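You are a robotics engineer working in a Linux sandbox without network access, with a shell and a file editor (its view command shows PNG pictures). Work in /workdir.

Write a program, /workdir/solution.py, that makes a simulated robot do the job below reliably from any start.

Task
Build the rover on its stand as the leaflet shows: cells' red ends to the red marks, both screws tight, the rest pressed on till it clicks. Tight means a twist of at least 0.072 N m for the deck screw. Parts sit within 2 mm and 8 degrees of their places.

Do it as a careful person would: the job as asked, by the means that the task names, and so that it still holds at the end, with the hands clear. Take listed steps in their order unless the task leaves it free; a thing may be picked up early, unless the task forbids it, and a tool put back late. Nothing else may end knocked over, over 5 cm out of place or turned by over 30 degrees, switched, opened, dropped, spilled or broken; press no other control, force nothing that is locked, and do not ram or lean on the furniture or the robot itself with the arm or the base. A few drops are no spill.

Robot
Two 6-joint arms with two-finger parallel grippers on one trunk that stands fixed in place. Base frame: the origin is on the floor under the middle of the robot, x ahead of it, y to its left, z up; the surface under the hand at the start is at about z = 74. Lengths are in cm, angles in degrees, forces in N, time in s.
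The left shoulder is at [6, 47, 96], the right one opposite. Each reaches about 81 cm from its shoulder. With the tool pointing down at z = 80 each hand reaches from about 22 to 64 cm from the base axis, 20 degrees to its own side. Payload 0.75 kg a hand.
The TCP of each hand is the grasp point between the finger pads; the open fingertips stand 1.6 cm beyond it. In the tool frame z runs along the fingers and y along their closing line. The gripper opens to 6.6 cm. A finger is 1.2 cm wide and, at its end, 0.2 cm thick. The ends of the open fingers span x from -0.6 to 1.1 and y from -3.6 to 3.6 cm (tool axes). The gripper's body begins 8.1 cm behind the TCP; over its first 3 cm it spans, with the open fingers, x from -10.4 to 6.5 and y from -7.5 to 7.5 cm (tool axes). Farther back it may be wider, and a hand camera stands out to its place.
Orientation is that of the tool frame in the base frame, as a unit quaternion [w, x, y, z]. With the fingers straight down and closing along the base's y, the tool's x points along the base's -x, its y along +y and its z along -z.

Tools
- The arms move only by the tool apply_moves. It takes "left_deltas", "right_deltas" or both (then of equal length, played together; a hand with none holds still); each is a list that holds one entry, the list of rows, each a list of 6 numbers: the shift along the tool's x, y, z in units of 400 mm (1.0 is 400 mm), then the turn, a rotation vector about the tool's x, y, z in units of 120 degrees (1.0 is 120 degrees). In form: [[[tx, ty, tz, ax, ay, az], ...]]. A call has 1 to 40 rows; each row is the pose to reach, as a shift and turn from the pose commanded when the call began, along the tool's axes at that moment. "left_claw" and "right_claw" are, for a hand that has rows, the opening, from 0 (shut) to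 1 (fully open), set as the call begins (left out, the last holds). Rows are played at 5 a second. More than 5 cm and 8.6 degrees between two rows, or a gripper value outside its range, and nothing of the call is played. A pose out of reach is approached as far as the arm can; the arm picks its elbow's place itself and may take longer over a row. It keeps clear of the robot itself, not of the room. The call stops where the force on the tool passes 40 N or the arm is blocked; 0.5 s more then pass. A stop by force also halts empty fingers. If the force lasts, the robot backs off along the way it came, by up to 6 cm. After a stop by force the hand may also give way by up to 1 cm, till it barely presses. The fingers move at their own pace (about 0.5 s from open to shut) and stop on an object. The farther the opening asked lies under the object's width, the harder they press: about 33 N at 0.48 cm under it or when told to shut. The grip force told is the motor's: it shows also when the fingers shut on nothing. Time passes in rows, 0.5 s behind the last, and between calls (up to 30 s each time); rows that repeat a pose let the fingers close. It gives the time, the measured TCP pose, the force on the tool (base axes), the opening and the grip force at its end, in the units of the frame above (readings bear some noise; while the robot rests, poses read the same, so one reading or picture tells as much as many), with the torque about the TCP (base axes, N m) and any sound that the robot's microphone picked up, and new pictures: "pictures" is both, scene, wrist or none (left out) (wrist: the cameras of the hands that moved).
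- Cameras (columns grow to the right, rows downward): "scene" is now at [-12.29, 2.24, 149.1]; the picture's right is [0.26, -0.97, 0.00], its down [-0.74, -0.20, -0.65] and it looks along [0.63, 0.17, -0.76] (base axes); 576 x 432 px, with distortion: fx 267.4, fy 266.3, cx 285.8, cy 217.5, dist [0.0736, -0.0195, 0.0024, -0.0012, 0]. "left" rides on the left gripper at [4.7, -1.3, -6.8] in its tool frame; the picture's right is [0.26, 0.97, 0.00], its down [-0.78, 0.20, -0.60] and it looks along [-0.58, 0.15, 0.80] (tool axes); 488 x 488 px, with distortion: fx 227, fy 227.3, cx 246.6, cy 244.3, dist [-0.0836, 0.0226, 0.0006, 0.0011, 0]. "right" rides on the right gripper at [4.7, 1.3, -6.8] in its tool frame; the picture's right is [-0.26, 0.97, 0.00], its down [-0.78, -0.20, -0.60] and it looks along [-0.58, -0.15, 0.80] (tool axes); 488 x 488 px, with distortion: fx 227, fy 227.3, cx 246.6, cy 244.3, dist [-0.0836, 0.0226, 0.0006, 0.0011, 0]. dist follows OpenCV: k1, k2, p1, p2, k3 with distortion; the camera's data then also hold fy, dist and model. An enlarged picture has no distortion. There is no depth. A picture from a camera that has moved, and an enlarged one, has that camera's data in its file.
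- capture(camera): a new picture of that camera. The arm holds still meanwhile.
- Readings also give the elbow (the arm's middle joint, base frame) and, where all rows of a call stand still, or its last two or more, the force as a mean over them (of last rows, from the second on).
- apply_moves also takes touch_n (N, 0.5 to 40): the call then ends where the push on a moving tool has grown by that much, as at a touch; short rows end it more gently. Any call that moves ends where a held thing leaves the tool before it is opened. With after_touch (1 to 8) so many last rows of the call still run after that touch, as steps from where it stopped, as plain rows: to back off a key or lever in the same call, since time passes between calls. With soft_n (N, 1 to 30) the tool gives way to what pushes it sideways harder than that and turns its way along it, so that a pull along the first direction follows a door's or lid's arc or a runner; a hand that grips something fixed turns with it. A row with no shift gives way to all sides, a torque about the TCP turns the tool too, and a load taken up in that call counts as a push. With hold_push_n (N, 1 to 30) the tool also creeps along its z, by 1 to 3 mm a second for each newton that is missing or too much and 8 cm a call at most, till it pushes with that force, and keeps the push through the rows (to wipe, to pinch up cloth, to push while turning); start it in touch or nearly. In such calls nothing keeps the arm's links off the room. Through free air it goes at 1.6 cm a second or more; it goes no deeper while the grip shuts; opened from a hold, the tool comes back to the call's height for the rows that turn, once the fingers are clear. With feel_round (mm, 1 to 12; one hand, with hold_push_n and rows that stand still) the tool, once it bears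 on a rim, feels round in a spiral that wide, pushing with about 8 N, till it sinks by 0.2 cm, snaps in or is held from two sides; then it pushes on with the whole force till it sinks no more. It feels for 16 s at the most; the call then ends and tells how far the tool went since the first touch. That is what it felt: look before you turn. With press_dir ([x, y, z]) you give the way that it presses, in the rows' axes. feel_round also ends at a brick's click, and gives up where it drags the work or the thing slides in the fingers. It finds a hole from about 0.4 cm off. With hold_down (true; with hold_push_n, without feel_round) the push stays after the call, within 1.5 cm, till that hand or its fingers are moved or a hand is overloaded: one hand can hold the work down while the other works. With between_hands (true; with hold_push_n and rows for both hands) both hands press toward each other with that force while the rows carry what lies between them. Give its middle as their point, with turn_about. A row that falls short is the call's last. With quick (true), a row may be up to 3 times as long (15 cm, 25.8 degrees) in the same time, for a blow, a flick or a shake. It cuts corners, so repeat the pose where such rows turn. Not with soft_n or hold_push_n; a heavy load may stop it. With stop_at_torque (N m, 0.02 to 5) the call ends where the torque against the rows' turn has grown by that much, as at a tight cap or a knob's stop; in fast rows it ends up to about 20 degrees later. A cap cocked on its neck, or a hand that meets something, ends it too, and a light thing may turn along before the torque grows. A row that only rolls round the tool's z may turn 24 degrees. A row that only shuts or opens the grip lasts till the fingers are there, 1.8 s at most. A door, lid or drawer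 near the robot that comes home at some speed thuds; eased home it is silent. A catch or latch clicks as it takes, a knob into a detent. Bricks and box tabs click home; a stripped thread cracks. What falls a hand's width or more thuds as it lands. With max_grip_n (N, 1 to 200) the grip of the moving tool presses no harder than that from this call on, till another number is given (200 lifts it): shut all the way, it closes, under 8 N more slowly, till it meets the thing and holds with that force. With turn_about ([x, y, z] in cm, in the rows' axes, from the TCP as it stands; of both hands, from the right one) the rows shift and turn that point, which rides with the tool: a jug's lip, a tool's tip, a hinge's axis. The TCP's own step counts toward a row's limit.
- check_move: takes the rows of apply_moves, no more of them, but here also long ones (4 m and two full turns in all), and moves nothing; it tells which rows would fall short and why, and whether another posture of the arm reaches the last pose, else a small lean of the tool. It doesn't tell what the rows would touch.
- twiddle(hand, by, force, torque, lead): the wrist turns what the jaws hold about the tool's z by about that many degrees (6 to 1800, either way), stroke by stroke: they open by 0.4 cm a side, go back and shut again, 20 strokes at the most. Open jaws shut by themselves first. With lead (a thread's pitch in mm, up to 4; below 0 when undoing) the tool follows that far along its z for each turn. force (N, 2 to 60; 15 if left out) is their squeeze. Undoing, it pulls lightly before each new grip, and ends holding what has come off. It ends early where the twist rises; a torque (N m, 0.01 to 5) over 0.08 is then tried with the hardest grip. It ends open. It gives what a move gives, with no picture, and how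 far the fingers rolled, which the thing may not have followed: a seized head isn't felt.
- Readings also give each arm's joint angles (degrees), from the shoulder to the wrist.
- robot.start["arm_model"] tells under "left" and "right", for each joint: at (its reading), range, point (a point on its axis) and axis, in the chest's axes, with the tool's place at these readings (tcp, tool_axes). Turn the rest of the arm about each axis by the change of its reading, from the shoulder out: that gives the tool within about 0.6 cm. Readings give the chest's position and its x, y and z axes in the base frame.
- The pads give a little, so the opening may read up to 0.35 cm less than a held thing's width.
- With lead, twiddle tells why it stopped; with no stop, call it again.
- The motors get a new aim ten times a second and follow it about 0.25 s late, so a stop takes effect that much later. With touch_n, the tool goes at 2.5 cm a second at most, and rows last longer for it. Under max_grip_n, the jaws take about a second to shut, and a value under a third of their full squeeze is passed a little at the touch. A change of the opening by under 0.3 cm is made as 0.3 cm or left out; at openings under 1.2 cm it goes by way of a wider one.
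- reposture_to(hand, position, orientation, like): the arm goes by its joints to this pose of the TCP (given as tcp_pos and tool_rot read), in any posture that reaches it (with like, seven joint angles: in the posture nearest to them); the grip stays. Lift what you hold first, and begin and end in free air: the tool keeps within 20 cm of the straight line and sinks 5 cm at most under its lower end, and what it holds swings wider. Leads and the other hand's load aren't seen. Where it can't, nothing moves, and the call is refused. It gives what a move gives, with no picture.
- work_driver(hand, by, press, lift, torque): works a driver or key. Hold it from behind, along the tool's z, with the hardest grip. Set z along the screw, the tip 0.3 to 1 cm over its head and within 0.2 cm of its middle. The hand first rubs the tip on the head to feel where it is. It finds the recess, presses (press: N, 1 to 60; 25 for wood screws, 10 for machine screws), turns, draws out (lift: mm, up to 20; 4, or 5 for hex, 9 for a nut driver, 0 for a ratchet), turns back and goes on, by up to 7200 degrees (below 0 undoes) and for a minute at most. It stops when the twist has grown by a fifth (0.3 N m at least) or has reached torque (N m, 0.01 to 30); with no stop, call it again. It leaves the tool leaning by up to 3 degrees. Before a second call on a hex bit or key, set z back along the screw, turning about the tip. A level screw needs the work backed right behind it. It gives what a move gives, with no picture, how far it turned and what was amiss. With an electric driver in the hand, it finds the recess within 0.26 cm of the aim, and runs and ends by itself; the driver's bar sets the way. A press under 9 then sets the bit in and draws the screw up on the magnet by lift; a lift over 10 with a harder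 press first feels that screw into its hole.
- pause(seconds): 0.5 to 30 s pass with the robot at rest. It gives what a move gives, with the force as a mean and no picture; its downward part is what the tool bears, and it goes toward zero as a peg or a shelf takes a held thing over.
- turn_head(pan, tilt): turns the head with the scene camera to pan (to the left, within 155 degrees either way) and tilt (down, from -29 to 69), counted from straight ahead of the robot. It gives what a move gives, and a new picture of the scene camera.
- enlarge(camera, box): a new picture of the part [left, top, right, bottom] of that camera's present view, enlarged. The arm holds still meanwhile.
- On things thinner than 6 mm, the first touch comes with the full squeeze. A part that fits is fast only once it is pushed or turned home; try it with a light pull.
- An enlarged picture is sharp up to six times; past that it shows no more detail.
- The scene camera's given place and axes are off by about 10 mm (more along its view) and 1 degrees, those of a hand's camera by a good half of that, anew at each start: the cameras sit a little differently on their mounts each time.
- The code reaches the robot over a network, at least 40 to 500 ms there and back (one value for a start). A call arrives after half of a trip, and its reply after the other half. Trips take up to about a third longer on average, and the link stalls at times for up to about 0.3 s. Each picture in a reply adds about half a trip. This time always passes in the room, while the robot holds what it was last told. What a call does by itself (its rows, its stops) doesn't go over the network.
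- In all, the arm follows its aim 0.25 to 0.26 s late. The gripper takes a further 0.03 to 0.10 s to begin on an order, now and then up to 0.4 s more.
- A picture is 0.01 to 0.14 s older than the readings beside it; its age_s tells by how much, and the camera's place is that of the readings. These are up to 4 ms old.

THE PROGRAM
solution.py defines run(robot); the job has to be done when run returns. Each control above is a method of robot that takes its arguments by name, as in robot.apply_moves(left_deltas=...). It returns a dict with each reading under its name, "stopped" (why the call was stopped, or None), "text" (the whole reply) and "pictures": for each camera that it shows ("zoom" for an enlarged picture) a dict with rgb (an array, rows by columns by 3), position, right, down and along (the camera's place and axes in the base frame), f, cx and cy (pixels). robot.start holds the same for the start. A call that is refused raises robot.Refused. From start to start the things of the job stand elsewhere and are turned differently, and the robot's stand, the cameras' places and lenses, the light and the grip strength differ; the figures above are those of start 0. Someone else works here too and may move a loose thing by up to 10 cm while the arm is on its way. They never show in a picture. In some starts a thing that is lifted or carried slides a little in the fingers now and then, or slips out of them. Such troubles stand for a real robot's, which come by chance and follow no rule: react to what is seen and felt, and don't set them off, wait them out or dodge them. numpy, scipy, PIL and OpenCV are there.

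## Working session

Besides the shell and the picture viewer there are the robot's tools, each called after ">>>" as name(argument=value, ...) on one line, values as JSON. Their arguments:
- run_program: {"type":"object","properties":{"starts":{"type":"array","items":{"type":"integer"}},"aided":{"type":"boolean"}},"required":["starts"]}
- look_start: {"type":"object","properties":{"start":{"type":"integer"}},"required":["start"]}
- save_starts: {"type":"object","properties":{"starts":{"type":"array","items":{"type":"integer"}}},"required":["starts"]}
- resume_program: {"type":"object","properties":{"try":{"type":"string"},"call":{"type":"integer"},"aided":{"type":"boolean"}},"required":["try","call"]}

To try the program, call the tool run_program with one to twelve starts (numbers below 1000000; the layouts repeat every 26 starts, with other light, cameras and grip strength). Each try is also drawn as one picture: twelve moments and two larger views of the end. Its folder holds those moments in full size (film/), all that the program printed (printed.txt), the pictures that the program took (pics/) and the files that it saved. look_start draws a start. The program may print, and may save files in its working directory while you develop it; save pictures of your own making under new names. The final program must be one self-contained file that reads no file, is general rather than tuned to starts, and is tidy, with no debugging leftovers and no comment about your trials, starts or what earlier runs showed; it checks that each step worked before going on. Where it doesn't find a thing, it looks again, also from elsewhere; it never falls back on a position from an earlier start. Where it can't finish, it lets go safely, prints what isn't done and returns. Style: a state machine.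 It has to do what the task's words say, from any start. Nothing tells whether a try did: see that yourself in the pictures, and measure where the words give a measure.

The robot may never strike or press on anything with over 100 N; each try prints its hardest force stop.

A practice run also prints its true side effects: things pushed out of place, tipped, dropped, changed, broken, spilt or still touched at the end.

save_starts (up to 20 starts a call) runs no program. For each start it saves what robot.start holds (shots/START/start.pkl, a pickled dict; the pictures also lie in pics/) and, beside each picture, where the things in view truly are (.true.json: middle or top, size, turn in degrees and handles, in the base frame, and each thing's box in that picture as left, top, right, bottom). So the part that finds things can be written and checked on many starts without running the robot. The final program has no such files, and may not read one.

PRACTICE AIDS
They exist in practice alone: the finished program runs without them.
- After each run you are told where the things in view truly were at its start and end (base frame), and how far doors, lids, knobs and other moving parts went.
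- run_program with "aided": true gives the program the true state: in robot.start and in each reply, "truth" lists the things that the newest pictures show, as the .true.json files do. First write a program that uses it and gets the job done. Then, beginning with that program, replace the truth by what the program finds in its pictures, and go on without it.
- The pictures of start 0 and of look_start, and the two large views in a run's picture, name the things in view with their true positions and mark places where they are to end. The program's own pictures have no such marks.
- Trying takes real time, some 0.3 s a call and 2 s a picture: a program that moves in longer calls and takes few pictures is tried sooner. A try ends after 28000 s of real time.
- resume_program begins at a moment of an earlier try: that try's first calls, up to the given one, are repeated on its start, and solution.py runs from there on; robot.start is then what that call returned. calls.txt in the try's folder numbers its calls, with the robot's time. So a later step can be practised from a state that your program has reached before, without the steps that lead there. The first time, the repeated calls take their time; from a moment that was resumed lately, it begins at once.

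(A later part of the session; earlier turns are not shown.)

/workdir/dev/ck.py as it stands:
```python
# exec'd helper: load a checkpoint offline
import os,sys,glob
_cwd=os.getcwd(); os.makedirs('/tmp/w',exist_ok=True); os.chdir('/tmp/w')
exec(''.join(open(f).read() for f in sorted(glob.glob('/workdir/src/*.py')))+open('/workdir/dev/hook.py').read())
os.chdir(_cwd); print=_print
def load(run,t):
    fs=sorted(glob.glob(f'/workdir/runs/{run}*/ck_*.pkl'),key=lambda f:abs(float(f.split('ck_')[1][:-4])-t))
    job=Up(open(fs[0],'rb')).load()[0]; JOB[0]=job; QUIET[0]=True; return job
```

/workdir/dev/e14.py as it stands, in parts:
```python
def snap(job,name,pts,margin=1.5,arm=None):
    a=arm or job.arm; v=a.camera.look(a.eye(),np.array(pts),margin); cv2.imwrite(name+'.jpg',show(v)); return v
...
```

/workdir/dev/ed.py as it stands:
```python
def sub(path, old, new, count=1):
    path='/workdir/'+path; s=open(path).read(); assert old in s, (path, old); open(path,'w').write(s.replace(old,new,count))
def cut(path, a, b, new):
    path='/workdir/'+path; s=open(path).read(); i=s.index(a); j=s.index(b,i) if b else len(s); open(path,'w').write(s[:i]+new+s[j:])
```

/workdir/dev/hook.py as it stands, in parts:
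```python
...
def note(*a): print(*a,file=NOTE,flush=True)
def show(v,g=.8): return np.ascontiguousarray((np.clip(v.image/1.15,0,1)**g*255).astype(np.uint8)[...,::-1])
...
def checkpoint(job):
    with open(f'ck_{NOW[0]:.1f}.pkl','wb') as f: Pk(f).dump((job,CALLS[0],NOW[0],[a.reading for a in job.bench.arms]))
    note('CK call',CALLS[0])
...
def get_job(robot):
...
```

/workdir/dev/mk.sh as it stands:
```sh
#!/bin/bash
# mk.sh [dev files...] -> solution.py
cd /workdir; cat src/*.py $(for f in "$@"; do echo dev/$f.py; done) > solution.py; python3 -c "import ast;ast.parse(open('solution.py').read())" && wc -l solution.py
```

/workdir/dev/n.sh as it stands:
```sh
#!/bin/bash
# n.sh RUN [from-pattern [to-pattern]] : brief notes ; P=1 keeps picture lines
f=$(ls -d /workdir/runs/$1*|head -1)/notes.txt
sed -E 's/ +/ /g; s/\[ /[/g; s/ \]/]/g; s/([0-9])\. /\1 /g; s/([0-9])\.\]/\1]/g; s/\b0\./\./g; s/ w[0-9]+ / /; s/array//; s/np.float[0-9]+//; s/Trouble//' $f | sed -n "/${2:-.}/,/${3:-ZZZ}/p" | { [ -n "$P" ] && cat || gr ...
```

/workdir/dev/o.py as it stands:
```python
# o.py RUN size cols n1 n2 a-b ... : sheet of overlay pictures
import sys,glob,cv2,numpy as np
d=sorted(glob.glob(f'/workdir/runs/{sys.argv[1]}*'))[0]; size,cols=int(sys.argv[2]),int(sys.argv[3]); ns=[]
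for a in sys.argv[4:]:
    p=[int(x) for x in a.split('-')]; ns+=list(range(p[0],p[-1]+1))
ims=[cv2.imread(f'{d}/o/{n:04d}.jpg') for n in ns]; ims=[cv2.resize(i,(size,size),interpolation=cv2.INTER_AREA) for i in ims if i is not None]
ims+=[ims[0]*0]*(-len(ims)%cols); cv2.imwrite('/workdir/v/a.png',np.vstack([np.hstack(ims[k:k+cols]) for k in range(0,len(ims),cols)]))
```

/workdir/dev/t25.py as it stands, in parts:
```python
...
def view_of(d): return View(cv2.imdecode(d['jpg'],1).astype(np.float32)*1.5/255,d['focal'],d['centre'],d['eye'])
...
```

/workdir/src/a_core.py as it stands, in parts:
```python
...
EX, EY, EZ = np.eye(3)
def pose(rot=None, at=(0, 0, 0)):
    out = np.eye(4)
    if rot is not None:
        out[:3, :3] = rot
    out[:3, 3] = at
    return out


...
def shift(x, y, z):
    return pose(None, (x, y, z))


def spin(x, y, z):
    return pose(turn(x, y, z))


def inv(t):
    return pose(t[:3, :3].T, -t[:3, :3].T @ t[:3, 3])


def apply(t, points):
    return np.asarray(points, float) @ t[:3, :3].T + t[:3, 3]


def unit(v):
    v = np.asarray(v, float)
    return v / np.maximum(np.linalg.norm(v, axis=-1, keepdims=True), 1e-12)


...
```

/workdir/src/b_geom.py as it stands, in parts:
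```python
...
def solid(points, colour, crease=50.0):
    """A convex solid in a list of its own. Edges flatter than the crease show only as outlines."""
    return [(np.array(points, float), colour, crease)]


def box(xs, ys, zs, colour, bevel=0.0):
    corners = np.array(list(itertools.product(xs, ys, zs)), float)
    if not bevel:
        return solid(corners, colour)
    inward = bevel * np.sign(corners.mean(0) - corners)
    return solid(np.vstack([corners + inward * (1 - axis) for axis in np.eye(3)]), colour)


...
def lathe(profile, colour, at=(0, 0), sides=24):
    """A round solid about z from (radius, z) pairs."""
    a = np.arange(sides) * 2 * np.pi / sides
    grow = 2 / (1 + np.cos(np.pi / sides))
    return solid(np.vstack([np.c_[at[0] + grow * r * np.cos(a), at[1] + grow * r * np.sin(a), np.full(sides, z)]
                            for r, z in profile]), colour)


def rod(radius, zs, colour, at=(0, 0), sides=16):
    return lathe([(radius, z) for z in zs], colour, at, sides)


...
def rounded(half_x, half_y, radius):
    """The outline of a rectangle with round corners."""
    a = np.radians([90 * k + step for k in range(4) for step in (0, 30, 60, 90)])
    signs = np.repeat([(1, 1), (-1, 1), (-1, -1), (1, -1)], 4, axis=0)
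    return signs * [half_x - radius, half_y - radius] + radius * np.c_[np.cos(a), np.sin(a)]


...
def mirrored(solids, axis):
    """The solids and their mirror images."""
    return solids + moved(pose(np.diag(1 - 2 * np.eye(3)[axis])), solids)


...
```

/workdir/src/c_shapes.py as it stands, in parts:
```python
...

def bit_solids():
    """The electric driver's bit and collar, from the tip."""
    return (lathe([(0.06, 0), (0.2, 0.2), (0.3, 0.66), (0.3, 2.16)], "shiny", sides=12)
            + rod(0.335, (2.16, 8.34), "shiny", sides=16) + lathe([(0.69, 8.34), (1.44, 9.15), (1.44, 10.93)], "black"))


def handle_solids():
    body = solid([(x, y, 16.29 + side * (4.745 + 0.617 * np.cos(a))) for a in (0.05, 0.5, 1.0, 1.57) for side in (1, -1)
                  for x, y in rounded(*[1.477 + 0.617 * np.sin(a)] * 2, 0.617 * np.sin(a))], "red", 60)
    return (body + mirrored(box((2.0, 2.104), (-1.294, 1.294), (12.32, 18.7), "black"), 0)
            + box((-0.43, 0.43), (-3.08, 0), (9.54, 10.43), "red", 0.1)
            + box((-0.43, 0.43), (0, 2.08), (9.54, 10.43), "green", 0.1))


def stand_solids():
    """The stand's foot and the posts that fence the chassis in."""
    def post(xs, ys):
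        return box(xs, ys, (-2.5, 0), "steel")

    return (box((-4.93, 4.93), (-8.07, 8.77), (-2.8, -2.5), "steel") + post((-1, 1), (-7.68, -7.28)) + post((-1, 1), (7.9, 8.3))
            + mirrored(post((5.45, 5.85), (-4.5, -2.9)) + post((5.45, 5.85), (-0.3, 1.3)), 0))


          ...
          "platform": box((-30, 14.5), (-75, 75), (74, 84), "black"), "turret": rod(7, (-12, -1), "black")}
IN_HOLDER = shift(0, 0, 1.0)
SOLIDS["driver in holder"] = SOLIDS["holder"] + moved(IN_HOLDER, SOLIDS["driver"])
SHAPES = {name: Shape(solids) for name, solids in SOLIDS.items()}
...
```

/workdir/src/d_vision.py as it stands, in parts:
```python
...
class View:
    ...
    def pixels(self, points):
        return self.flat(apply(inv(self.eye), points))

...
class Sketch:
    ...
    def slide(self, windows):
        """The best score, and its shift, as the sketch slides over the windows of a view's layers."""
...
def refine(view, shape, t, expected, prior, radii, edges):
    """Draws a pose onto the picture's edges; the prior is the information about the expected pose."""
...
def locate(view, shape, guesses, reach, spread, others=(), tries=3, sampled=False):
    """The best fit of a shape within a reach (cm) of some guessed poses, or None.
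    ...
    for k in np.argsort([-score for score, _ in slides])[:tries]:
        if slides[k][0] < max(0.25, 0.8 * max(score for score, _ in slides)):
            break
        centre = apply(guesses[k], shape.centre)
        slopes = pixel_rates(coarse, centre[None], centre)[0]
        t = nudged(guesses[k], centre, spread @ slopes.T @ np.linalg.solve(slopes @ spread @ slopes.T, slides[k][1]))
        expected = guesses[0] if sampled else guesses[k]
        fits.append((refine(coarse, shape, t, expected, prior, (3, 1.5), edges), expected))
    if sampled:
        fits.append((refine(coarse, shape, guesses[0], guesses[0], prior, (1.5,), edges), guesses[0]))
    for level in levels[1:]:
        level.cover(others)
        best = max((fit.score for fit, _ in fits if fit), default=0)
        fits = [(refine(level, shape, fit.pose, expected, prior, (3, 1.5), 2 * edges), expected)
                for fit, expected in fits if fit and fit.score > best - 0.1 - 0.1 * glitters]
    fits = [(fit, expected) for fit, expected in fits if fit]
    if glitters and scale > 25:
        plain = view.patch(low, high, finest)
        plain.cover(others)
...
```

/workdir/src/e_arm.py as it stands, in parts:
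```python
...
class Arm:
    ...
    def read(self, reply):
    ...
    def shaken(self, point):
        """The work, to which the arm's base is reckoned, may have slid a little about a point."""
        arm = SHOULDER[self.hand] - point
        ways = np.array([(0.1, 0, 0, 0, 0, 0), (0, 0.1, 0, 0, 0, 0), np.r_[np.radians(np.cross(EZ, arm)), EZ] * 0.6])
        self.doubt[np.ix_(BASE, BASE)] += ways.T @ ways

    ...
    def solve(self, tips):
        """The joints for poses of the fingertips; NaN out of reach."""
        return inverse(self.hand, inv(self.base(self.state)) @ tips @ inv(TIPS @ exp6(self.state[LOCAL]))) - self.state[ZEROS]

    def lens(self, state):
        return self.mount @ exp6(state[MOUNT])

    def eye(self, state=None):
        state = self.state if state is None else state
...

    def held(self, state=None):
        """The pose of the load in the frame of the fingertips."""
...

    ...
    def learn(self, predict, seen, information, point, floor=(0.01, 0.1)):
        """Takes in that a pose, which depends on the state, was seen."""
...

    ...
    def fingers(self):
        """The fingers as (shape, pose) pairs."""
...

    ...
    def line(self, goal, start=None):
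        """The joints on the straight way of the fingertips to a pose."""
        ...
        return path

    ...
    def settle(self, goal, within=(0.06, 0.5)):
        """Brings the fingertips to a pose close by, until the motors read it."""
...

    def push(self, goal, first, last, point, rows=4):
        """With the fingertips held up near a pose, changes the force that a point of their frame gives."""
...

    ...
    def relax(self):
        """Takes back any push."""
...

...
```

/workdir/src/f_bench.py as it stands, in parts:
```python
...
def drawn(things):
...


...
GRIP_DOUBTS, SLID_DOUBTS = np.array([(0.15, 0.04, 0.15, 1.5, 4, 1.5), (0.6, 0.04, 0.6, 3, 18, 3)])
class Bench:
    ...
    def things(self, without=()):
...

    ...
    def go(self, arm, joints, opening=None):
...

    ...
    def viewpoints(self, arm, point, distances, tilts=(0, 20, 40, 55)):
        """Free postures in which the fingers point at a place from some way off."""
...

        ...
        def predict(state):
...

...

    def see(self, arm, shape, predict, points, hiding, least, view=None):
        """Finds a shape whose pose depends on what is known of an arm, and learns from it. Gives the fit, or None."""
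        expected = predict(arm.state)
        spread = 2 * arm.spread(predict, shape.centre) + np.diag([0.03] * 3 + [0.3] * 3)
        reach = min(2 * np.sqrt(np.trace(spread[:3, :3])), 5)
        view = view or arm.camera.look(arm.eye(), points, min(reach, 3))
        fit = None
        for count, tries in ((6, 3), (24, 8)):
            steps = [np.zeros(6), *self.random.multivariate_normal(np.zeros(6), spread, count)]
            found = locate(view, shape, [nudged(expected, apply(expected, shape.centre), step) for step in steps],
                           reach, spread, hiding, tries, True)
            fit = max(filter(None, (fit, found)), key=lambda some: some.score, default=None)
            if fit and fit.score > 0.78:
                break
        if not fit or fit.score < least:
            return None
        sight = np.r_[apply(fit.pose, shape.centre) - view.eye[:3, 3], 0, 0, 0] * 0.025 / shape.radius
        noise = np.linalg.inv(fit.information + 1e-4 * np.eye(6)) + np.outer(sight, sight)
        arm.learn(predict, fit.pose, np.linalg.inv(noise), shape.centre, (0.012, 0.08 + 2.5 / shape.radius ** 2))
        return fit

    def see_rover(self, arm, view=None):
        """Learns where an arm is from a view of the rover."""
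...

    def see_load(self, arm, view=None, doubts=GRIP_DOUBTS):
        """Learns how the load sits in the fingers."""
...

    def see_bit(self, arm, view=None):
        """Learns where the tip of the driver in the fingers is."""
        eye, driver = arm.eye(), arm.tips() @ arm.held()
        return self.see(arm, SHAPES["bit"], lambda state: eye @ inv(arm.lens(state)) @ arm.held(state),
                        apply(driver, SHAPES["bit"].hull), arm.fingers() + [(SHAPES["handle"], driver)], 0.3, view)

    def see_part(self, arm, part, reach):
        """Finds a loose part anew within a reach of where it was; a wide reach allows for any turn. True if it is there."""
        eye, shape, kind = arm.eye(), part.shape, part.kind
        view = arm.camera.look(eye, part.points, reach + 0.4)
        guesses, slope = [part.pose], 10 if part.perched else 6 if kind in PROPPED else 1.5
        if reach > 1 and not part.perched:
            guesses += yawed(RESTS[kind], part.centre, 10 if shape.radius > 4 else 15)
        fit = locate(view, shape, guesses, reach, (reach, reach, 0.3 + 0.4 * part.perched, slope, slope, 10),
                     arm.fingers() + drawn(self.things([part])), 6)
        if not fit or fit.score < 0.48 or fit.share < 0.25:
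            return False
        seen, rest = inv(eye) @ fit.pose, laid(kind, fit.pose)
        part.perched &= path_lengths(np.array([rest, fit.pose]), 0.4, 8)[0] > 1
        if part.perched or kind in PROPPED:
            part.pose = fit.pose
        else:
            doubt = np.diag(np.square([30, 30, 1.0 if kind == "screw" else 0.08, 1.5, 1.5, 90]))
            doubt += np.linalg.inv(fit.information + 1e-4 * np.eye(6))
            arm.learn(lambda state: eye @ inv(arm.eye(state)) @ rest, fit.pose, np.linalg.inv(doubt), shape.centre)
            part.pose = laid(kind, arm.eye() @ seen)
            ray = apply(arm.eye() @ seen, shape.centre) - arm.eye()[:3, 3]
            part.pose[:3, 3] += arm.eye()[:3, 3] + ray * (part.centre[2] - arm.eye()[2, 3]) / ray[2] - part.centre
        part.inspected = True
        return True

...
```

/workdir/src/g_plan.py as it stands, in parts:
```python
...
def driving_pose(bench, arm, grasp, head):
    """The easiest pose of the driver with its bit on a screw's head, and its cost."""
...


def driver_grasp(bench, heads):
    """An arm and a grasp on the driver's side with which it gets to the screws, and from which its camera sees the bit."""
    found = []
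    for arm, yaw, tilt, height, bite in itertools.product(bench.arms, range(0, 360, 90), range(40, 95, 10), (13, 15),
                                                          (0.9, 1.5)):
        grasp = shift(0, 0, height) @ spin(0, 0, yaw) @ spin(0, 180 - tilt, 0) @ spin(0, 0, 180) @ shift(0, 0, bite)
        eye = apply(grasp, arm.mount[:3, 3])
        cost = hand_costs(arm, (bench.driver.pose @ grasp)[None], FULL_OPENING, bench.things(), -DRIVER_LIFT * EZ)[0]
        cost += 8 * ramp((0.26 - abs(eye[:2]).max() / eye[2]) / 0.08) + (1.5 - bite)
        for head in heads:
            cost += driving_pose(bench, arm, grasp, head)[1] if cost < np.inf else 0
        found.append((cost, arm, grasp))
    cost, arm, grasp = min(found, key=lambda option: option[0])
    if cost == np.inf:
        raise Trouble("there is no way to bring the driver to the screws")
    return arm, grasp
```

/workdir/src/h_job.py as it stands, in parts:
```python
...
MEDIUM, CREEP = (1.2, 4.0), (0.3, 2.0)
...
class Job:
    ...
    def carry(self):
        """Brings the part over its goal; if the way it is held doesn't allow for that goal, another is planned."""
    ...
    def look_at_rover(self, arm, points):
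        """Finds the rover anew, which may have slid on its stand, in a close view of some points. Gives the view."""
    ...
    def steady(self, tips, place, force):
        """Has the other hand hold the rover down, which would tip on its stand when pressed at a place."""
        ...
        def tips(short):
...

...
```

View /workdir/v/a.png

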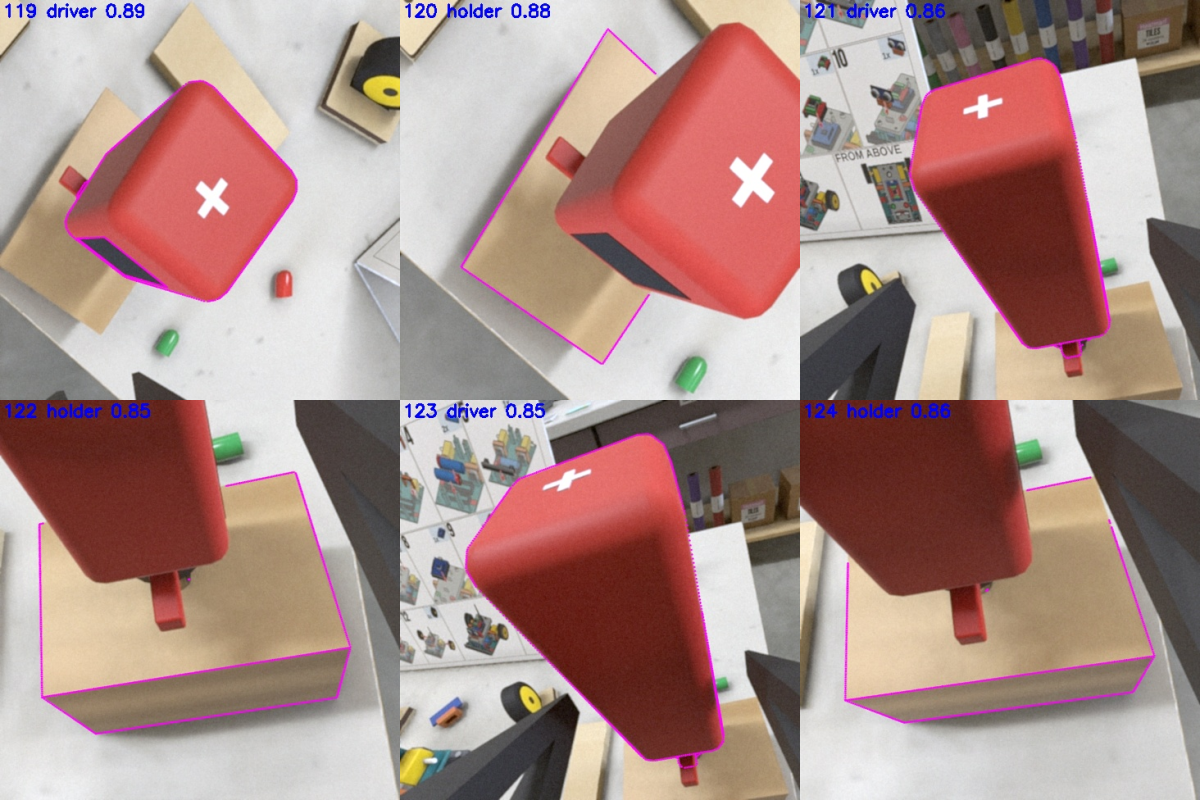

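```bash
cd /workdir && cat > /tmp/e.py <<'EOF'
exec(open('/workdir/dev/ed.py').read())
sub('src/f_bench.py','''        if reach > 1 and not part.perched:
''','''        if reach > 1 and not part.perched and part in self.loose:
''')
EOF
python3 /tmp/e.py; cat > dev/e16.py <<'EOF'
def F(a): return a.force.round()
def run(robot):
    job,_=get_job(robot); b=job.bench; QUIET[0]=False; arm=job.arm; R=b.rover
    arm.carry(arm.load,arm.held()@spin(0,0,180))
    screw=job.slack_screws[0]; head=apply(screw.pose,(0,0,0.41))
    def tip(): return (arm.tips()@arm.held())[:3,3]
    def rel(): return R[:3,:3].T@(tip()-head)
    b.see_load(arm)
    goal=driving_pose(b,arm,inv(arm.held()),head)[0]
    b.go(arm,arm.solve(shift(0,0,1.5)@goal@inv(arm.held())))
    b.see_load(arm); b.see_rover(arm); b.see_bit(arm); note('rel',rel(),F(arm))
    other=b.other(arm); arm.carry(arm.load,arm.held(),GRIP_DOUBTS); arm.shaken(R[:3,3])
    def stereo():
        d=arm.tips()@arm.held()
        v=job.look_at_rover(other,np.array([head,apply(d,(0,0,3))])); eye=other.eye()
        f=locate(v,SHAPES['bit'],[d],1.0,(.4,.4,.4,1,1,.1),drawn(b.things([b.driver]))+other.fingers())
        note('side',f and R[:3,:3].T@(f.pose[:3,3]-d[:3,3]),'eye',R[:3,:3].T@(eye[:3,3]-head))
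        if f:
            sight=np.r_[f.pose[:3,3]-eye[:3,3],0,0,0]*0.03
            noise=np.linalg.inv(f.information+1e-4*np.eye(6))+np.outer(sight,sight); noise[5,5]+=1e4
            arm.learn(lambda s:arm.tips(None,s)@arm.held(s),f.pose,np.linalg.inv(noise),SHAPES['bit'].centre,(0.02,0.3))
        note('rel',rel())
    P=b.viewpoints(other,head,(5,8,11),(20,40,55,70)); eyes=(other.tips(P)@other.mount)[:,:3,3]; s=unit(eyes-head); ok=s[:,2]<0.75
    note(len(P),ok.sum()); P,s=P[ok],s[ok]
    i,j=np.unravel_index(np.abs(s[:,:2]@s[:,:2].T).argmin(),(len(s),)*2)
    for k in (i,j): b.go(other,P[k]); job.look_at_rover(other,apply(R,b.built.hull)); stereo()
    arm.settle(shift(0,0,0.4)@goal@inv(arm.held()),(0.04,0.5)); stereo()
    snap(job,'s0',[head],1.2,other); snap(job,'o0',[head],1.2)
    job.steady(goal@inv(arm.held()),head,14)
    note('rel',rel(),F(arm))
    checkpoint(job)
    t=shift(0,0,-0.2)@goal@inv(arm.held()); arm.slide(t,CREEP,free=False); note('down',rel(),F(arm)); snap(job,'o1',[head],1.2)
    pt=arm.held()[:3,3]; last=0
    for k,f in enumerate((4,8,12,12,12,12,16,16,16,16)):
        t=shift(0,0,min(rel()[2],0)-0.0)@goal@inv(arm.held())
        arm.push(t,-last*EZ,-f*EZ,pt); last=f; note('push',f,NOW[0],rel(),F(arm),arm.heard); snap(job,f'p{k}',[head],1.2)
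    arm.relax(); arm.slide(shift(0,0,1.5)@arm.tips()); snap(job,'o2',[head],1.2); b.see_load(arm); b.see_bit(arm)
EOF
dev/mk.sh hook e16
```

```text
2629 solution.py
```

>>> resume_program(try="028_start0", call=725)

```text
start 0: the program crashed; ended at 1522 s after 17 calls; force stops 0; side effects: rover tools power is still touched; picture: runs/030_start0/film.png
truly, at the start (base frame, cm): gear motor middle [32.2, 27.4, 75.1], turned -171.0 degrees; gear motor middle [39.6, 2.3, 75.1], turned 159.0 degrees; battery cell middle [41.0, 26.0, 74.9], turned -168.0 degrees; battery cell middle [50.4, 44.7, 74.9], turned 89.0 degrees; rover deck middle [43.3, -8.3, 76.0], turned -85.0 degrees; motor clip middle [28.3, 0.4, 74.6], turned 22.0 degrees; motor clip middle [51.9, 8.1, 74.6], turned -146.0 degrees; front bumper middle [44.9, 46.8, 74.8], turned -106.0 degrees; deck screw middle [22.5, -2.2, 74.3], turned -131.0 degrees; deck screw middle [28.7, -6.8, 74.3], turned -122.0 degrees; rover controller middle [44.0, 36.2, 74.8], turned -58.0 degrees; motor shield middle [61.7, 41.8, 74.9], turned -172.0 degrees; sonar sensor middle [51.5, 15.6, 74.7], turned 140.0 degrees; lamp dome middle [52.3, -22.1, 74.6], turned 103.0 degrees; lamp dome middle [56.0, -12.6, 74.6], turned 141.0 degrees; rover antenna middle [36.9, 51.7, 74.8], turned -56.0 degrees
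truly, at the end (base frame, cm): gear motor middle [41.4, 18.3, 77.9], turned -180.0 degrees; battery cell middle [33.3, 14.0, 77.7], turned -90.0 degrees; battery cell middle [36.4, 14.0, 77.7], turned 90.0 degrees; rover deck middle [37.7, 14.0, 80.8], turned -90.0 degrees; motor clip middle [39.6, 17.6, 78.2], turned 90.0 degrees; front bumper middle [30.6, 14.0, 77.6], turned -90.0 degrees; deck screw middle [44.1, 12.9, 80.8], turned 81.0 degrees; deck screw middle [31.2, 15.8, 80.8], turned 82.0 degrees; rover controller middle [51.9, 37.5, 74.8], turned -67.0 degrees; motor shield middle [61.7, 41.8, 74.9], turned -172.0 degrees; sonar sensor middle [51.5, 15.6, 74.7], turned 140.0 degrees; rover antenna middle [36.9, 51.7, 74.8], turned -56.0 degrees; rover wheel middle [50.0, 26.0, 77.0], turned -176.0 degrees; way bar (green end pushed in: it drives in; red: o middle [31.2, 15.2, 92.2], slid to 0.5 (shut -0.5, open 0.5); electric cross screwdriver middle [31.2, 15.7, 97.2], turned 2.0 degrees; electric cross screwdriver shaft middle [31.3, 15.7, 86.9], turned to -55.3 degrees (shut 0.0, open 360.0)
truly, parts that move: way bar (green end pushed in: it drives in; red: o slides from -5 (shut) to 5 (open) mm: 5 at the start, 5 to 5 on the way, 5 at the end; electric cross screwdriver shaft turns from 0 (shut) to 360 (open) degrees: -55.3 at the start, -55.3 to -55.3 on the way, -55.3 at the end
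Traceback (most recent call last):
  File "solution.py", line 2620, in run
    snap(job,'s0',[head],1.2,other); snap(job,'o0',[head],1.2)
    ^^^^
NameError: name 'snap' is not defined
```

```bash
cd /workdir && P=1 dev/n.sh 030 | cut -c1-3500
```

```text
resumed /workdir/runs/028_start0/ck_1480.5.pkl 1480.5 [([-.18, -.06, -.07]), array([-.02, .01, -.02])]; #1 driver .85 sh1.00 [.01 -.01 -.16 .12 .22 .07] n7 r1.0 .2s; #2 driver .87 sh1.00 [-0 .01 -.02 -.01 .06 -.19] n7 r1.0 .2s; #3 built .82 sh0.35 [-.16 -.06 .08 .48 .07 -.12] n7 r0.7 .4s; #4 bit .88 sh0.13 [-0 -.01 -.08 .18 -.22 -.07] n7 r0.8 .1s;rel [-.09 .25 1.59] [-6 -11 0];195 146; #5 built .65 sh0.96 [-.02 -0 -.02 .02 .21 .01] n7 r0.8 .4s; #6 built .65 sh0.96 [-.02 -0 -.02 .02 .21 .01] n25 r0.8 1.0s; #7 built .74 sh0.54 [-.03 -.05 .08 -.15 .17 .04] n7 r0.7 .5s; #8 built .74 sh0.54 [-.03 -.05 .08 -.14 .17 .04] n25 r0.7 .8s; #9 bit .97 sh0.40 [-.06 .15 -.09 .16 .1 0] n1 r1.0 .1s;side [-.16 -.07 -.09] eye [1.43 -16.79 12.37];rel [-.26 .13 1.54]; #10 built .72 sh1.00 [-.1 .11 -.03 .06 -.01 -.08] n7 r0.8 .3s; #11 built .72 sh1.00 [-.1 .11 -.03 .06 -.01 -.08] n25 r0.8 .6s; #12 built .68 sh0.23 [-.06 .1 -.01 .26 .1 .09] n7 r0.7 .4s; #13 built .67 sh0.23 [-.06 .08 -.02 .23 .12 .08] n25 r0.7 .9s; #14 bit .93 sh0.40 [.1 -.36 -.19 -.33 -.41 -0] n1 r1.0 .1s;side [.39 .15 -.19] eye [-16.61 -1.37 12.09];rel [-.25 .24 1.51]; #15 built .73 sh0.20 [-.19 .16 -.11 .38 .2 .11] n7 r0.7 .4s; #16 built .73 sh0.20 [-.19 .15 -.11 .37 .22 .09] n25 r0.7 .9s; #17 bit .89 sh0.39 [.1 -.78 -.56 .07 .04 -0] n1 r1.0 .1s;side [.77 .12 -.56] eye [-16.43 -1.13 12.09];rel [-.14 .1 .53];
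```

```bash
cd /workdir && head -2 dev/e12.py >> dev/hook.py && tail -3 dev/hook.py && dev/mk.sh hook e16
```

```text
    _print(str(a[0])[:70],*a[1:])
def snap(job,name,pts,margin=1.5,arm=None):
    a=arm or job.arm; v=a.camera.look(a.eye(),np.array(pts),margin); cv2.imwrite(name+'.jpg',show(v)); pickle.dump(keep(v),open(name+'.pkl','wb')); return v
2631 solution.py
```

>>> resume_program(try="028_start0", call=725)

```text
start 0: the program ran to its end; ended at 1571 s after 50 calls; force stops 0; side effects: rover deck is still touched; rover tools power is still touched; picture: runs/031_start0/film.png
truly, at the start (base frame, cm): gear motor middle [32.2, 27.4, 75.1], turned -171.0 degrees; gear motor middle [39.6, 2.3, 75.1], turned 159.0 degrees; battery cell middle [41.0, 26.0, 74.9], turned -168.0 degrees; battery cell middle [50.4, 44.7, 74.9], turned 89.0 degrees; rover deck middle [43.3, -8.3, 76.0], turned -85.0 degrees; motor clip middle [28.3, 0.4, 74.6], turned 22.0 degrees; motor clip middle [51.9, 8.1, 74.6], turned -146.0 degrees; front bumper middle [44.9, 46.8, 74.8], turned -106.0 degrees; deck screw middle [22.5, -2.2, 74.3], turned -131.0 degrees; deck screw middle [28.7, -6.8, 74.3], turned -122.0 degrees; rover controller middle [44.0, 36.2, 74.8], turned -58.0 degrees; motor shield middle [61.7, 41.8, 74.9], turned -172.0 degrees; sonar sensor middle [51.5, 15.6, 74.7], turned 140.0 degrees; lamp dome middle [52.3, -22.1, 74.6], turned 103.0 degrees; lamp dome middle [56.0, -12.6, 74.6], turned 141.0 degrees; rover antenna middle [36.9, 51.7, 74.8], turned -56.0 degrees
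truly, at the end (base frame, cm): gear motor middle [41.4, 18.3, 77.9], turned 180.0 degrees; battery cell middle [33.3, 14.0, 77.7], turned -90.0 degrees; battery cell middle [36.4, 14.0, 77.7], turned 90.0 degrees; rover deck middle [37.7, 13.9, 80.8], turned -90.0 degrees; motor clip middle [39.6, 17.5, 78.2], turned 90.0 degrees; front bumper middle [30.6, 13.9, 77.6], turned -90.0 degrees; deck screw middle [44.1, 12.8, 80.8], turned 80.0 degrees; deck screw middle [31.2, 15.7, 80.8], turned 68.0 degrees; rover controller middle [51.9, 37.5, 74.8], turned -67.0 degrees; motor shield middle [61.7, 41.8, 74.9], turned -172.0 degrees; sonar sensor middle [51.5, 15.6, 74.7], turned 140.0 degrees; rover antenna middle [36.9, 51.7, 74.8], turned -56.0 degrees; rover wheel middle [50.0, 26.0, 77.0], turned -176.0 degrees; rover wheel middle [50.4, 0.8, 77.0], turned -156.0 degrees; way bar (green end pushed in: it drives in; red: o middle [31.6, 15.8, 92.5], slid to 0.5 (shut -0.5, open 0.5); electric cross screwdriver middle [31.5, 16.3, 97.5], turned 0.0 degrees
truly, parts that move: way bar (green end pushed in: it drives in; red: o slides from -5 (shut) to 5 (open) mm: 5 at the start, 5 to 5 on the way, 5 at the end
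```

```bash
cd /workdir && dev/n.sh 031 | cut -c1-2500; python3 - <<'EOF'
import cv2,numpy as np,glob
d=glob.glob('/workdir/runs/031*')[0]
ims=[cv2.resize(cv2.imread(f'{d}/{n}.jpg'),(260,260),interpolation=cv2.INTER_AREA) for n in 's0 o0 o1 p1 p2 p3 p5 p7 p9 o2'.split()]
cv2.imwrite('/workdir/v/a.png',np.vstack([np.hstack(ims[:5]),np.hstack(ims[5:])]))
EOF
```

```text
resumed /workdir/runs/028_start0/ck_1480.5.pkl 1480.5 [([-.18, -.06, -.07]), array([-.02, .01, -.02])];rel [-.25 .2 1.78] [-2 -6 1];192 142;side [.56 -.46 -.37] eye [1.44 -16.78 12.32];rel [.36 -.46 1.56];side [-.28 .62 -.26] eye [-16.75 -1.42 12.21];rel [.29 .17 1.21];side [-.31 .09 .17] eye [-16.89 -1.54 12.19];rel [-.02 .03 .38]; hold 10.0 [-.69 .52 4.32] 40; held [-.01 -.01 -.06] [-7.1 5.5 16.9];rel [-.02 .03 .38] [-0 -1 -0];CK748;down [-.03 .05 -.14] [-1 -2 -0];push 4 1545.5 [.06 .07 -.43] [2 3 3] ;push 8 1547.6 [.17 .17 -1.17] [3 7 8] ;push 12 1549.9 [.07 .19 -1.17] [-1 -3 15] ;push 12 1552.1 [.08 .2 -1.15] [-1 -3 15] ;push 12 1554.3 [.11 .24 -1.16] [-0 -3 14] ;push 12 1556.4 [.12 .24 -1.18] [2 0 14] ;push 16 1558.5 [.06 .39 -1.21] [4 5 20] ;push 16 1560.7 [.08 .39 -1.22] [3 5 20] ;push 16 1562.8 [.09 .4 -1.24] [1 -1 20] ;push 16 1565.0 [.08 .38 -1.23] [-0 -1 20] ;
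```

View /workdir/v/a.png

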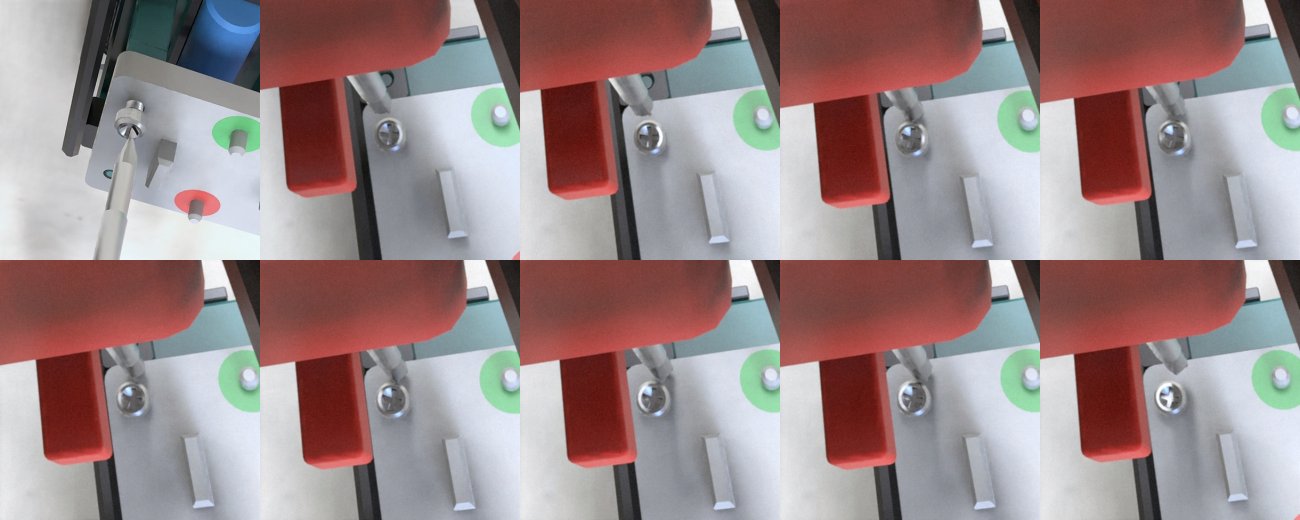

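```bash
cd /workdir && grep '#' runs/031_start0/notes.txt | grep -v built | cut -c1-110; cp v/a.png v/b.png; python3 dev/o.py 031 430 3 $(grep '#' runs/031_start0/notes.txt | grep  ' bit' | grep -o '#[0-9]*' | tr -d '#' | head -4) 5 7; cp v/a.png v/c.png
```

```text
   #1 driver 0.89 sh1.00 [-0.02  0.01 -0.03 -0.07  0.11 -0.37] n7 r1.0 0.2s
   #2 driver 0.90 sh1.00 [ 0.02  0.08 -0.34 -1.02  0.06  0.36] n7 r1.0 0.2s
   #5 bit 0.88 sh0.12 [-0.02  0.04  0.01  0.83  0.02  0.1 ] n7 r0.7 0.2s
   #9 bit 0.60 sh0.38 [-0.44 -0.64 -0.38  0.89  0.35  0.  ] n1 r1.0 0.1s
   #14 bit 0.88 sh0.40 [ 0.36  0.3  -0.25 -0.41 -2.75  0.  ] n1 r1.0 0.1s
   #17 bit 0.89 sh0.35 [ 0.05  0.33  0.17 -0.25 -0.48  0.  ] n1 r1.0 0.1s
   #19 driver 0.70 sh0.82 [-0.02  0.47  0.4   0.39 -0.35 -0.01] n7 r1.1 0.2s
   #20 driver 0.87 sh1.00 [-0.06  0.59  0.03  0.77  0.11 -0.97] n25 r1.1 0.3s
   #21 bit 0.88 sh0.11 [ 0.02 -0.08 -0.09 -0.43 -0.44 -0.19] n7 r0.8 0.1s
```

View /workdir/v/c.png

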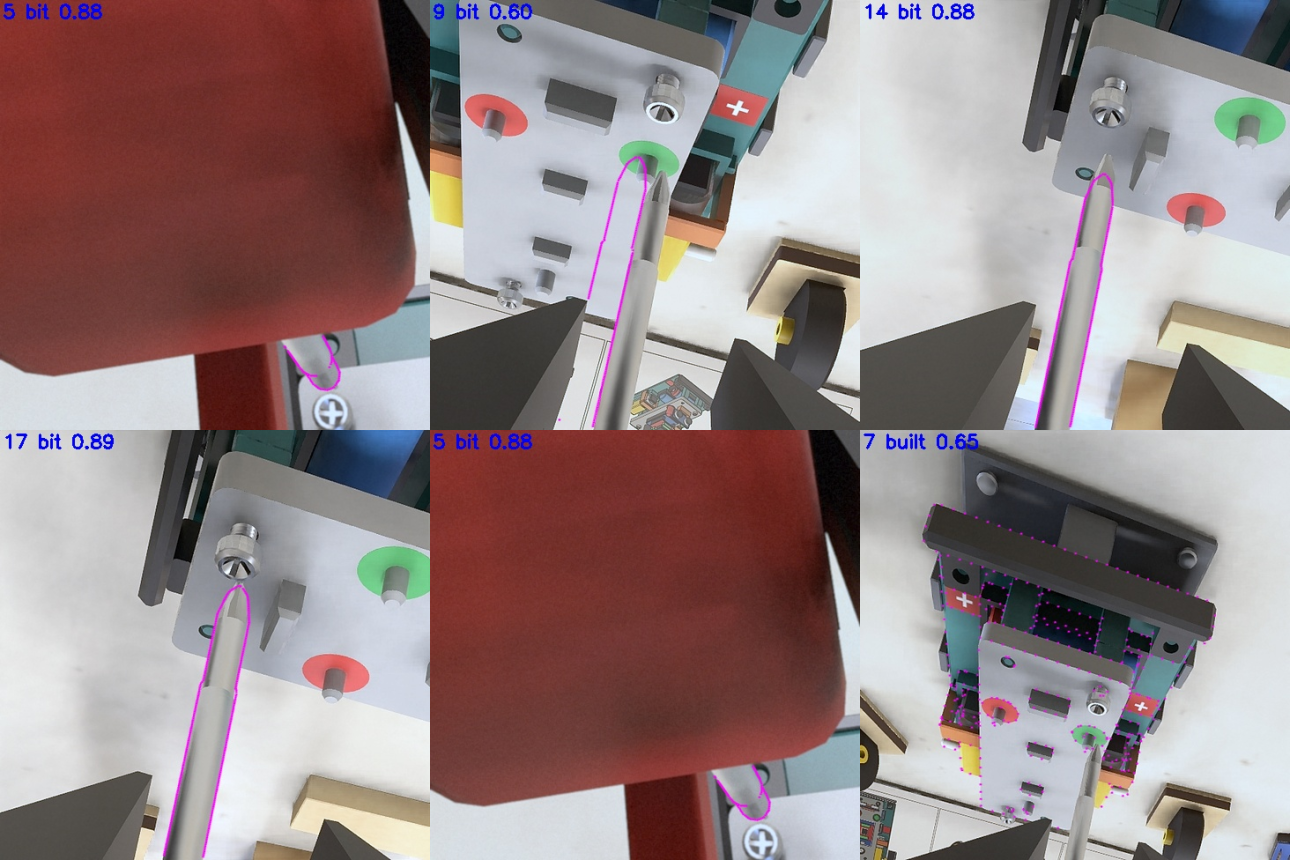

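```bash
cd /workdir && cat > dev/t27.py <<'EOF'
__name__='x'
exec(open('/workdir/dev/t25.py').read())
ims=[]
for run,n in (('031',17),('031',9),('030',9),('030',17)):
    d=pickle.load(open(glob.glob(f'/workdir/runs/{run}*')[0]+f'/o/{n:04d}.pkl','rb')); v=view_of(d); t=d['pose'].copy()
    if (run,n)==('031',9): t=d['guesses'][0]
    eye=v.eye[:3,3]; u=unit(np.cross(t[:3,2],t[:3,3]-eye))
    X,Z=np.meshgrid(np.arange(-1,1,0.01),np.arange(3.2,-1.6,-0.01)); P=t[:3,3]+X[...,None]*u+Z[...,None]*t[:3,2]
    im=cv2.remap(show(v),np.float32(v.pixels(P.reshape(-1,3)).reshape(*X.shape,2)),None,cv2.INTER_CUBIC)
    for z in np.arange(-1.5,3.1,0.5): cv2.line(im,(0,int((3.2-z)*100)),(25 if z else 60,int((3.2-z)*100)),(255,0,255),1)
    ims.append(im)
cv2.imwrite('/workdir/v/a.png',cv2.resize(np.hstack(ims),None,fx=1.4,fy=1.4))
EOF
python3 dev/t27.py
```

```text
(no output)
```

View /workdir/v/a.png

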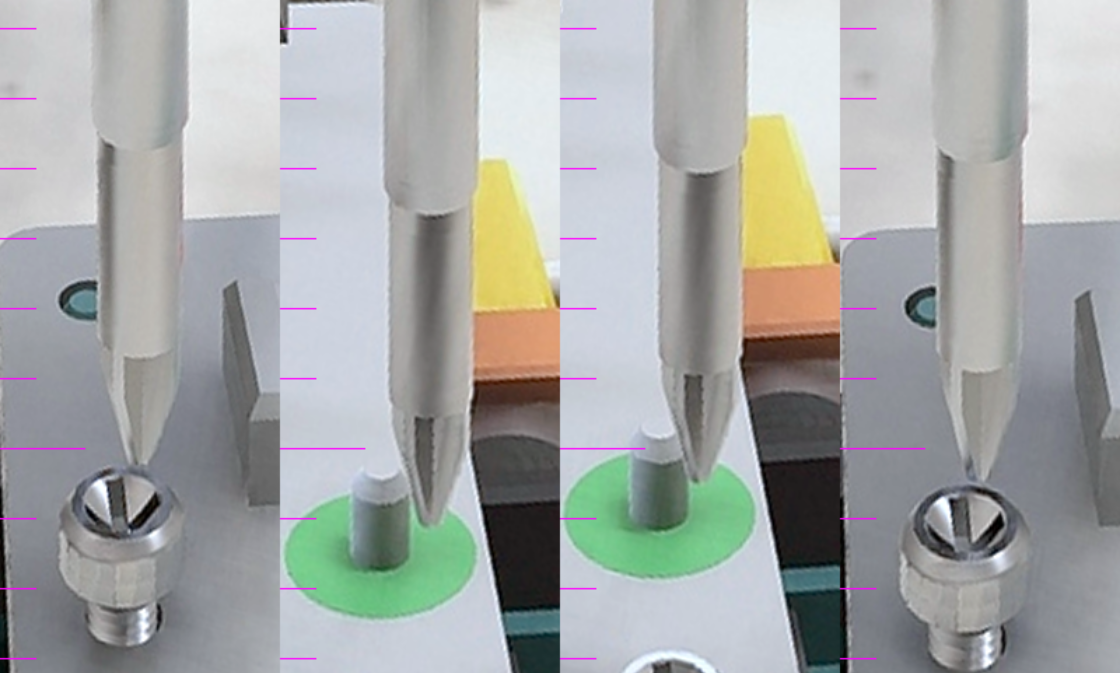

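```bash
cd /workdir && cat > /tmp/e.py <<'EOF'
exec(open('/workdir/dev/ed.py').read())
C='src/c_shapes.py'
cut(C,'def bit_solids():','def stand_solids():','''def bit_solids():
    """The end of the electric driver's shaft, from the tip."""
    return (lathe([(0.08, 0), (0.25, 0.55), (0.3, 0.97), (0.3, 2.44)], "shiny", sides=12)
            + rod(0.335, (2.44, 4.0), "shiny", sides=16))


def handle_solids():
    body = solid([(x, y, 16.59 + side * (4.745 + 0.617 * np.cos(a))) for a in (0.05, 0.5, 1.0, 1.57) for side in (1, -1)
                  for x, y in rounded(*[1.477 + 0.617 * np.sin(a)] * 2, 0.617 * np.sin(a))], "red", 60)
    return (rod(0.335, (4.0, 8.64), "shiny", sides=16) + lathe([(0.69, 8.64), (1.44, 9.45), (1.44, 11.23)], "black")
            + body + mirrored(box((2.0, 2.104), (-1.294, 1.294), (12.62, 19.0), "black"), 0)
            + box((-0.43, 0.43), (-3.08, 0), (9.84, 10.73), "red", 0.1)
            + box((-0.43, 0.43), (0, 2.08), (9.84, 10.73), "green", 0.1))


''')
sub(C,'IN_HOLDER = shift(0, 0, 1.0)','IN_HOLDER = shift(0, 0, 0.7)')
sub('src/g_plan.py','(13, 15),','(13.3, 15.3),')
sub('src/d_vision.py','''    if sampled:
        fits.append((refine(coarse, shape, guesses[0], guesses[0], prior, (1.5,), edges), guesses[0]))
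''','''    for guess in guesses[:tries // 2] if sampled else ():
        fits.append((refine(coarse, shape, guess, guesses[0], prior, (2, 1.5), edges), guesses[0]))
''')
F='src/f_bench.py'
sub(F,'''    def see(self, arm, shape, predict, points, hiding, least, view=None):
        """Finds a shape whose pose depends on what is known of an arm, and learns from it. Gives the fit, or None."""
        expected = predict(arm.state)
''','''    def see(self, arm, shape, predict, points, hiding, least, view=None):
        """Finds a shape whose pose depends on what is known of an arm, and learns from it. Gives the fit, or None."""
        expected, size = predict(arm.state), 0.8 if shape is SHAPES["bit"] else shape.radius
''')
sub(F,'* 0.025 / shape.radius','* 0.025 / size')
sub(F,'2.5 / shape.radius ** 2','2.5 / size ** 2')
cut(F,'    def see_bit(','    def see_part(','''    def see_bit(self, arm):
        """Learns where the tip of the driver is in the fingers."""
        eye, driver = arm.eye(), arm.tips() @ arm.held()
        return self.see(arm, SHAPES["bit"], lambda state: eye @ inv(arm.lens(state)) @ arm.held(state),
                        apply(driver, SHAPES["bit"].hull), arm.fingers() + [(SHAPES["handle"], driver)], 0.7)

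    def watch_bit(self, arm, view):
        """Learns where the tip of the driver is from a view of the other hand's camera."""
        hiding = self.other(arm).fingers() + [(SHAPES["handle"], arm.tips() @ arm.held())] + drawn(self.things())
        return self.see(arm, SHAPES["bit"], lambda state: arm.tips(None, state) @ arm.held(state), None, hiding, 0.72, view)

''')
sub('dev/e16.py','arm.held()@spin(0,0,180))','arm.held()@spin(0,0,180)@shift(0,0,-0.3))')
cut('dev/e16.py',"        f=locate(v,","        note('rel',rel())","        b.watch_bit(arm,v)\n")
EOF
python3 /tmp/e.py;  dev/mk.sh hook e16
```

```text
2632 solution.py
```

>>> resume_program(try="028_start0", call=725)

```text
start 0: the program ran to its end; ended at 1575 s after 52 calls; force stops 0; side effects: rover deck is still touched; rover tools power is still touched; picture: runs/032_start0/film.png
truly, at the start (base frame, cm): gear motor middle [32.2, 27.4, 75.1], turned -171.0 degrees; gear motor middle [39.6, 2.3, 75.1], turned 159.0 degrees; battery cell middle [41.0, 26.0, 74.9], turned -168.0 degrees; battery cell middle [50.4, 44.7, 74.9], turned 89.0 degrees; rover deck middle [43.3, -8.3, 76.0], turned -85.0 degrees; motor clip middle [28.3, 0.4, 74.6], turned 22.0 degrees; motor clip middle [51.9, 8.1, 74.6], turned -146.0 degrees; front bumper middle [44.9, 46.8, 74.8], turned -106.0 degrees; deck screw middle [22.5, -2.2, 74.3], turned -131.0 degrees; deck screw middle [28.7, -6.8, 74.3], turned -122.0 degrees; rover controller middle [44.0, 36.2, 74.8], turned -58.0 degrees; motor shield middle [61.7, 41.8, 74.9], turned -172.0 degrees; sonar sensor middle [51.5, 15.6, 74.7], turned 140.0 degrees; lamp dome middle [52.3, -22.1, 74.6], turned 103.0 degrees; lamp dome middle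 [56.0, -12.6, 74.6], turned 141.0 degrees; rover antenna middle [36.9, 51.7, 74.8], turned -56.0 degrees
truly, at the end (base frame, cm): gear motor middle [41.5, 18.1, 77.9], turned 179.0 degrees; battery cell middle [33.3, 14.1, 77.8], turned -91.0 degrees; battery cell middle [36.4, 14.0, 77.7], turned 89.0 degrees; rover deck middle [37.7, 13.9, 80.8], turned -91.0 degrees; motor clip middle [39.7, 17.5, 78.2], turned 89.0 degrees; front bumper middle [30.5, 14.1, 77.7], turned -91.0 degrees; deck screw middle [44.1, 12.7, 80.7], turned 79.0 degrees; deck screw middle [31.3, 15.9, 80.4], turned 35.0 degrees; rover controller middle [51.9, 37.5, 74.8], turned -67.0 degrees; motor shield middle [61.7, 41.8, 74.9], turned -172.0 degrees; sonar sensor middle [51.5, 15.6, 74.7], turned 140.0 degrees; rover antenna middle [36.9, 51.7, 74.8], turned -56.0 degrees; rover wheel middle [50.0, 26.0, 77.0], turned -176.0 degrees; electric cross screwdriver middle [30.8, 15.6, 96.3], turned 2.0 degrees; way bar (green end pushed in: it drives in; red: o middle [31.0, 15.2, 91.2], slid to 0.5 (shut -0.5, open 0.5); rover chassis middle [37.7, 13.9, 78.1], turned -91.0 degrees
truly, parts that move: way bar (green end pushed in: it drives in; red: o slides from -5 (shut) to 5 (open) mm: 5 at the start, 5 to 5 on the way, 5 at the end
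```

```bash
cd /workdir && grep '#' runs/032_start0/notes.txt | grep -v built | cut -c1-90; dev/n.sh 032 '^rel' | cut -c1-2500; python3 - <<'EOF'
import cv2,numpy as np,glob
d=glob.glob('/workdir/runs/032*')[0]
ims=[cv2.resize(cv2.imread(f'{d}/{n}.jpg'),(260,260),interpolation=cv2.INTER_AREA) for n in 's0 o0 o1 p1 p2 p3 p5 p7 p9 o2'.split()]
cv2.imwrite('/workdir/v/a.png',np.vstack([np.hstack(ims[:5]),np.hstack(ims[5:])]))
EOF
```

```text
   #1 driver 0.87 sh1.00 [-0.03  0.    0.04  0.21 -0.43 -0.31] n7 r1.0 0.2s
   #2 driver 0.72 sh0.89 [ 0.03  0.01 -0.22 -1.78 -0.45  1.09] n7 r1.0 0.2s
   #3 driver 0.82 sh0.85 [ 0.02  0.03 -0.19 -0.34  0.04  1.24] n25 r1.0 0.4s
   #5 bit 0.82 sh0.70 [-0.01  0.04 -0.28  0.54 -0.42 -0.21] n7 r0.7 0.1s
   #10 bit 0.94 sh0.90 [ 0.11  0.17 -0.06  0.16 -1.46  0.2 ] n7 r2.5 0.1s
   #15 bit 0.89 sh0.93 [-0.02 -0.33 -0.31 -0.34  0.19 -3.51] n7 r0.9 0.1s
   #18 bit 0.80 sh0.80 [ 0.08 -0.58 -0.18 -1.1   0.08 -3.13] n7 r0.6 0.1s
   #20 driver 0.74 sh0.83 [ 0.02  0.11 -0.07  2.19  0.01  0.96] n7 r1.0 0.2s
   #21 driver 0.92 sh0.96 [ 0.02  0.15 -0.28  2.07 -0.16  0.69] n25 r1.0 0.3s
   #22 bit 0.90 sh0.45 [ 0.01 -0.04  0.08  0.33  0.02  0.09] n7 r0.9 0.1s
rel [-.03 .32 1.43] [-6 -11 0];192 143;rel [-.23 .36 1.41];rel [-.23 .32 1.34];rel [.03 .02 .41]; hold 10.0 [-.36 .72 4.32] 40; held [.24 -.05 -.05] [1.5 -1.2 15.1];rel [.03 .02 .41] [7 13 -9];CK750;down [.1 -.06 -.09] [-3 -4 -1];push 4 1549.1 [.11 -.31 -.14] [-2 -1 4] ;push 8 1551.3 [.19 -.07 -.38] [-2 -2 6] ;push 12 1553.5 [.2 -.02 -.71] [-3 -1 12] ; > 759 heard: click;push 12 1555.7 [.08 0 -.89] [-2 -0 13] click;push 12 1558.0 [.03 .03 -.89] [2 2 16] click;push 12 1560.2 [.05 .04 -.91] [0 2 15] click;push 16 1562.5 [-.02 .06 -.91] [0 1 18] click;push 16 1564.6 [0 .02 -.9] [-3 -2 18] click;push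 16 1566.7 [-0 .05 -.9] [-3 -1 17] click;push 16 1568.9 [.01 .03 -.9] [-2 -1 18] click;
```

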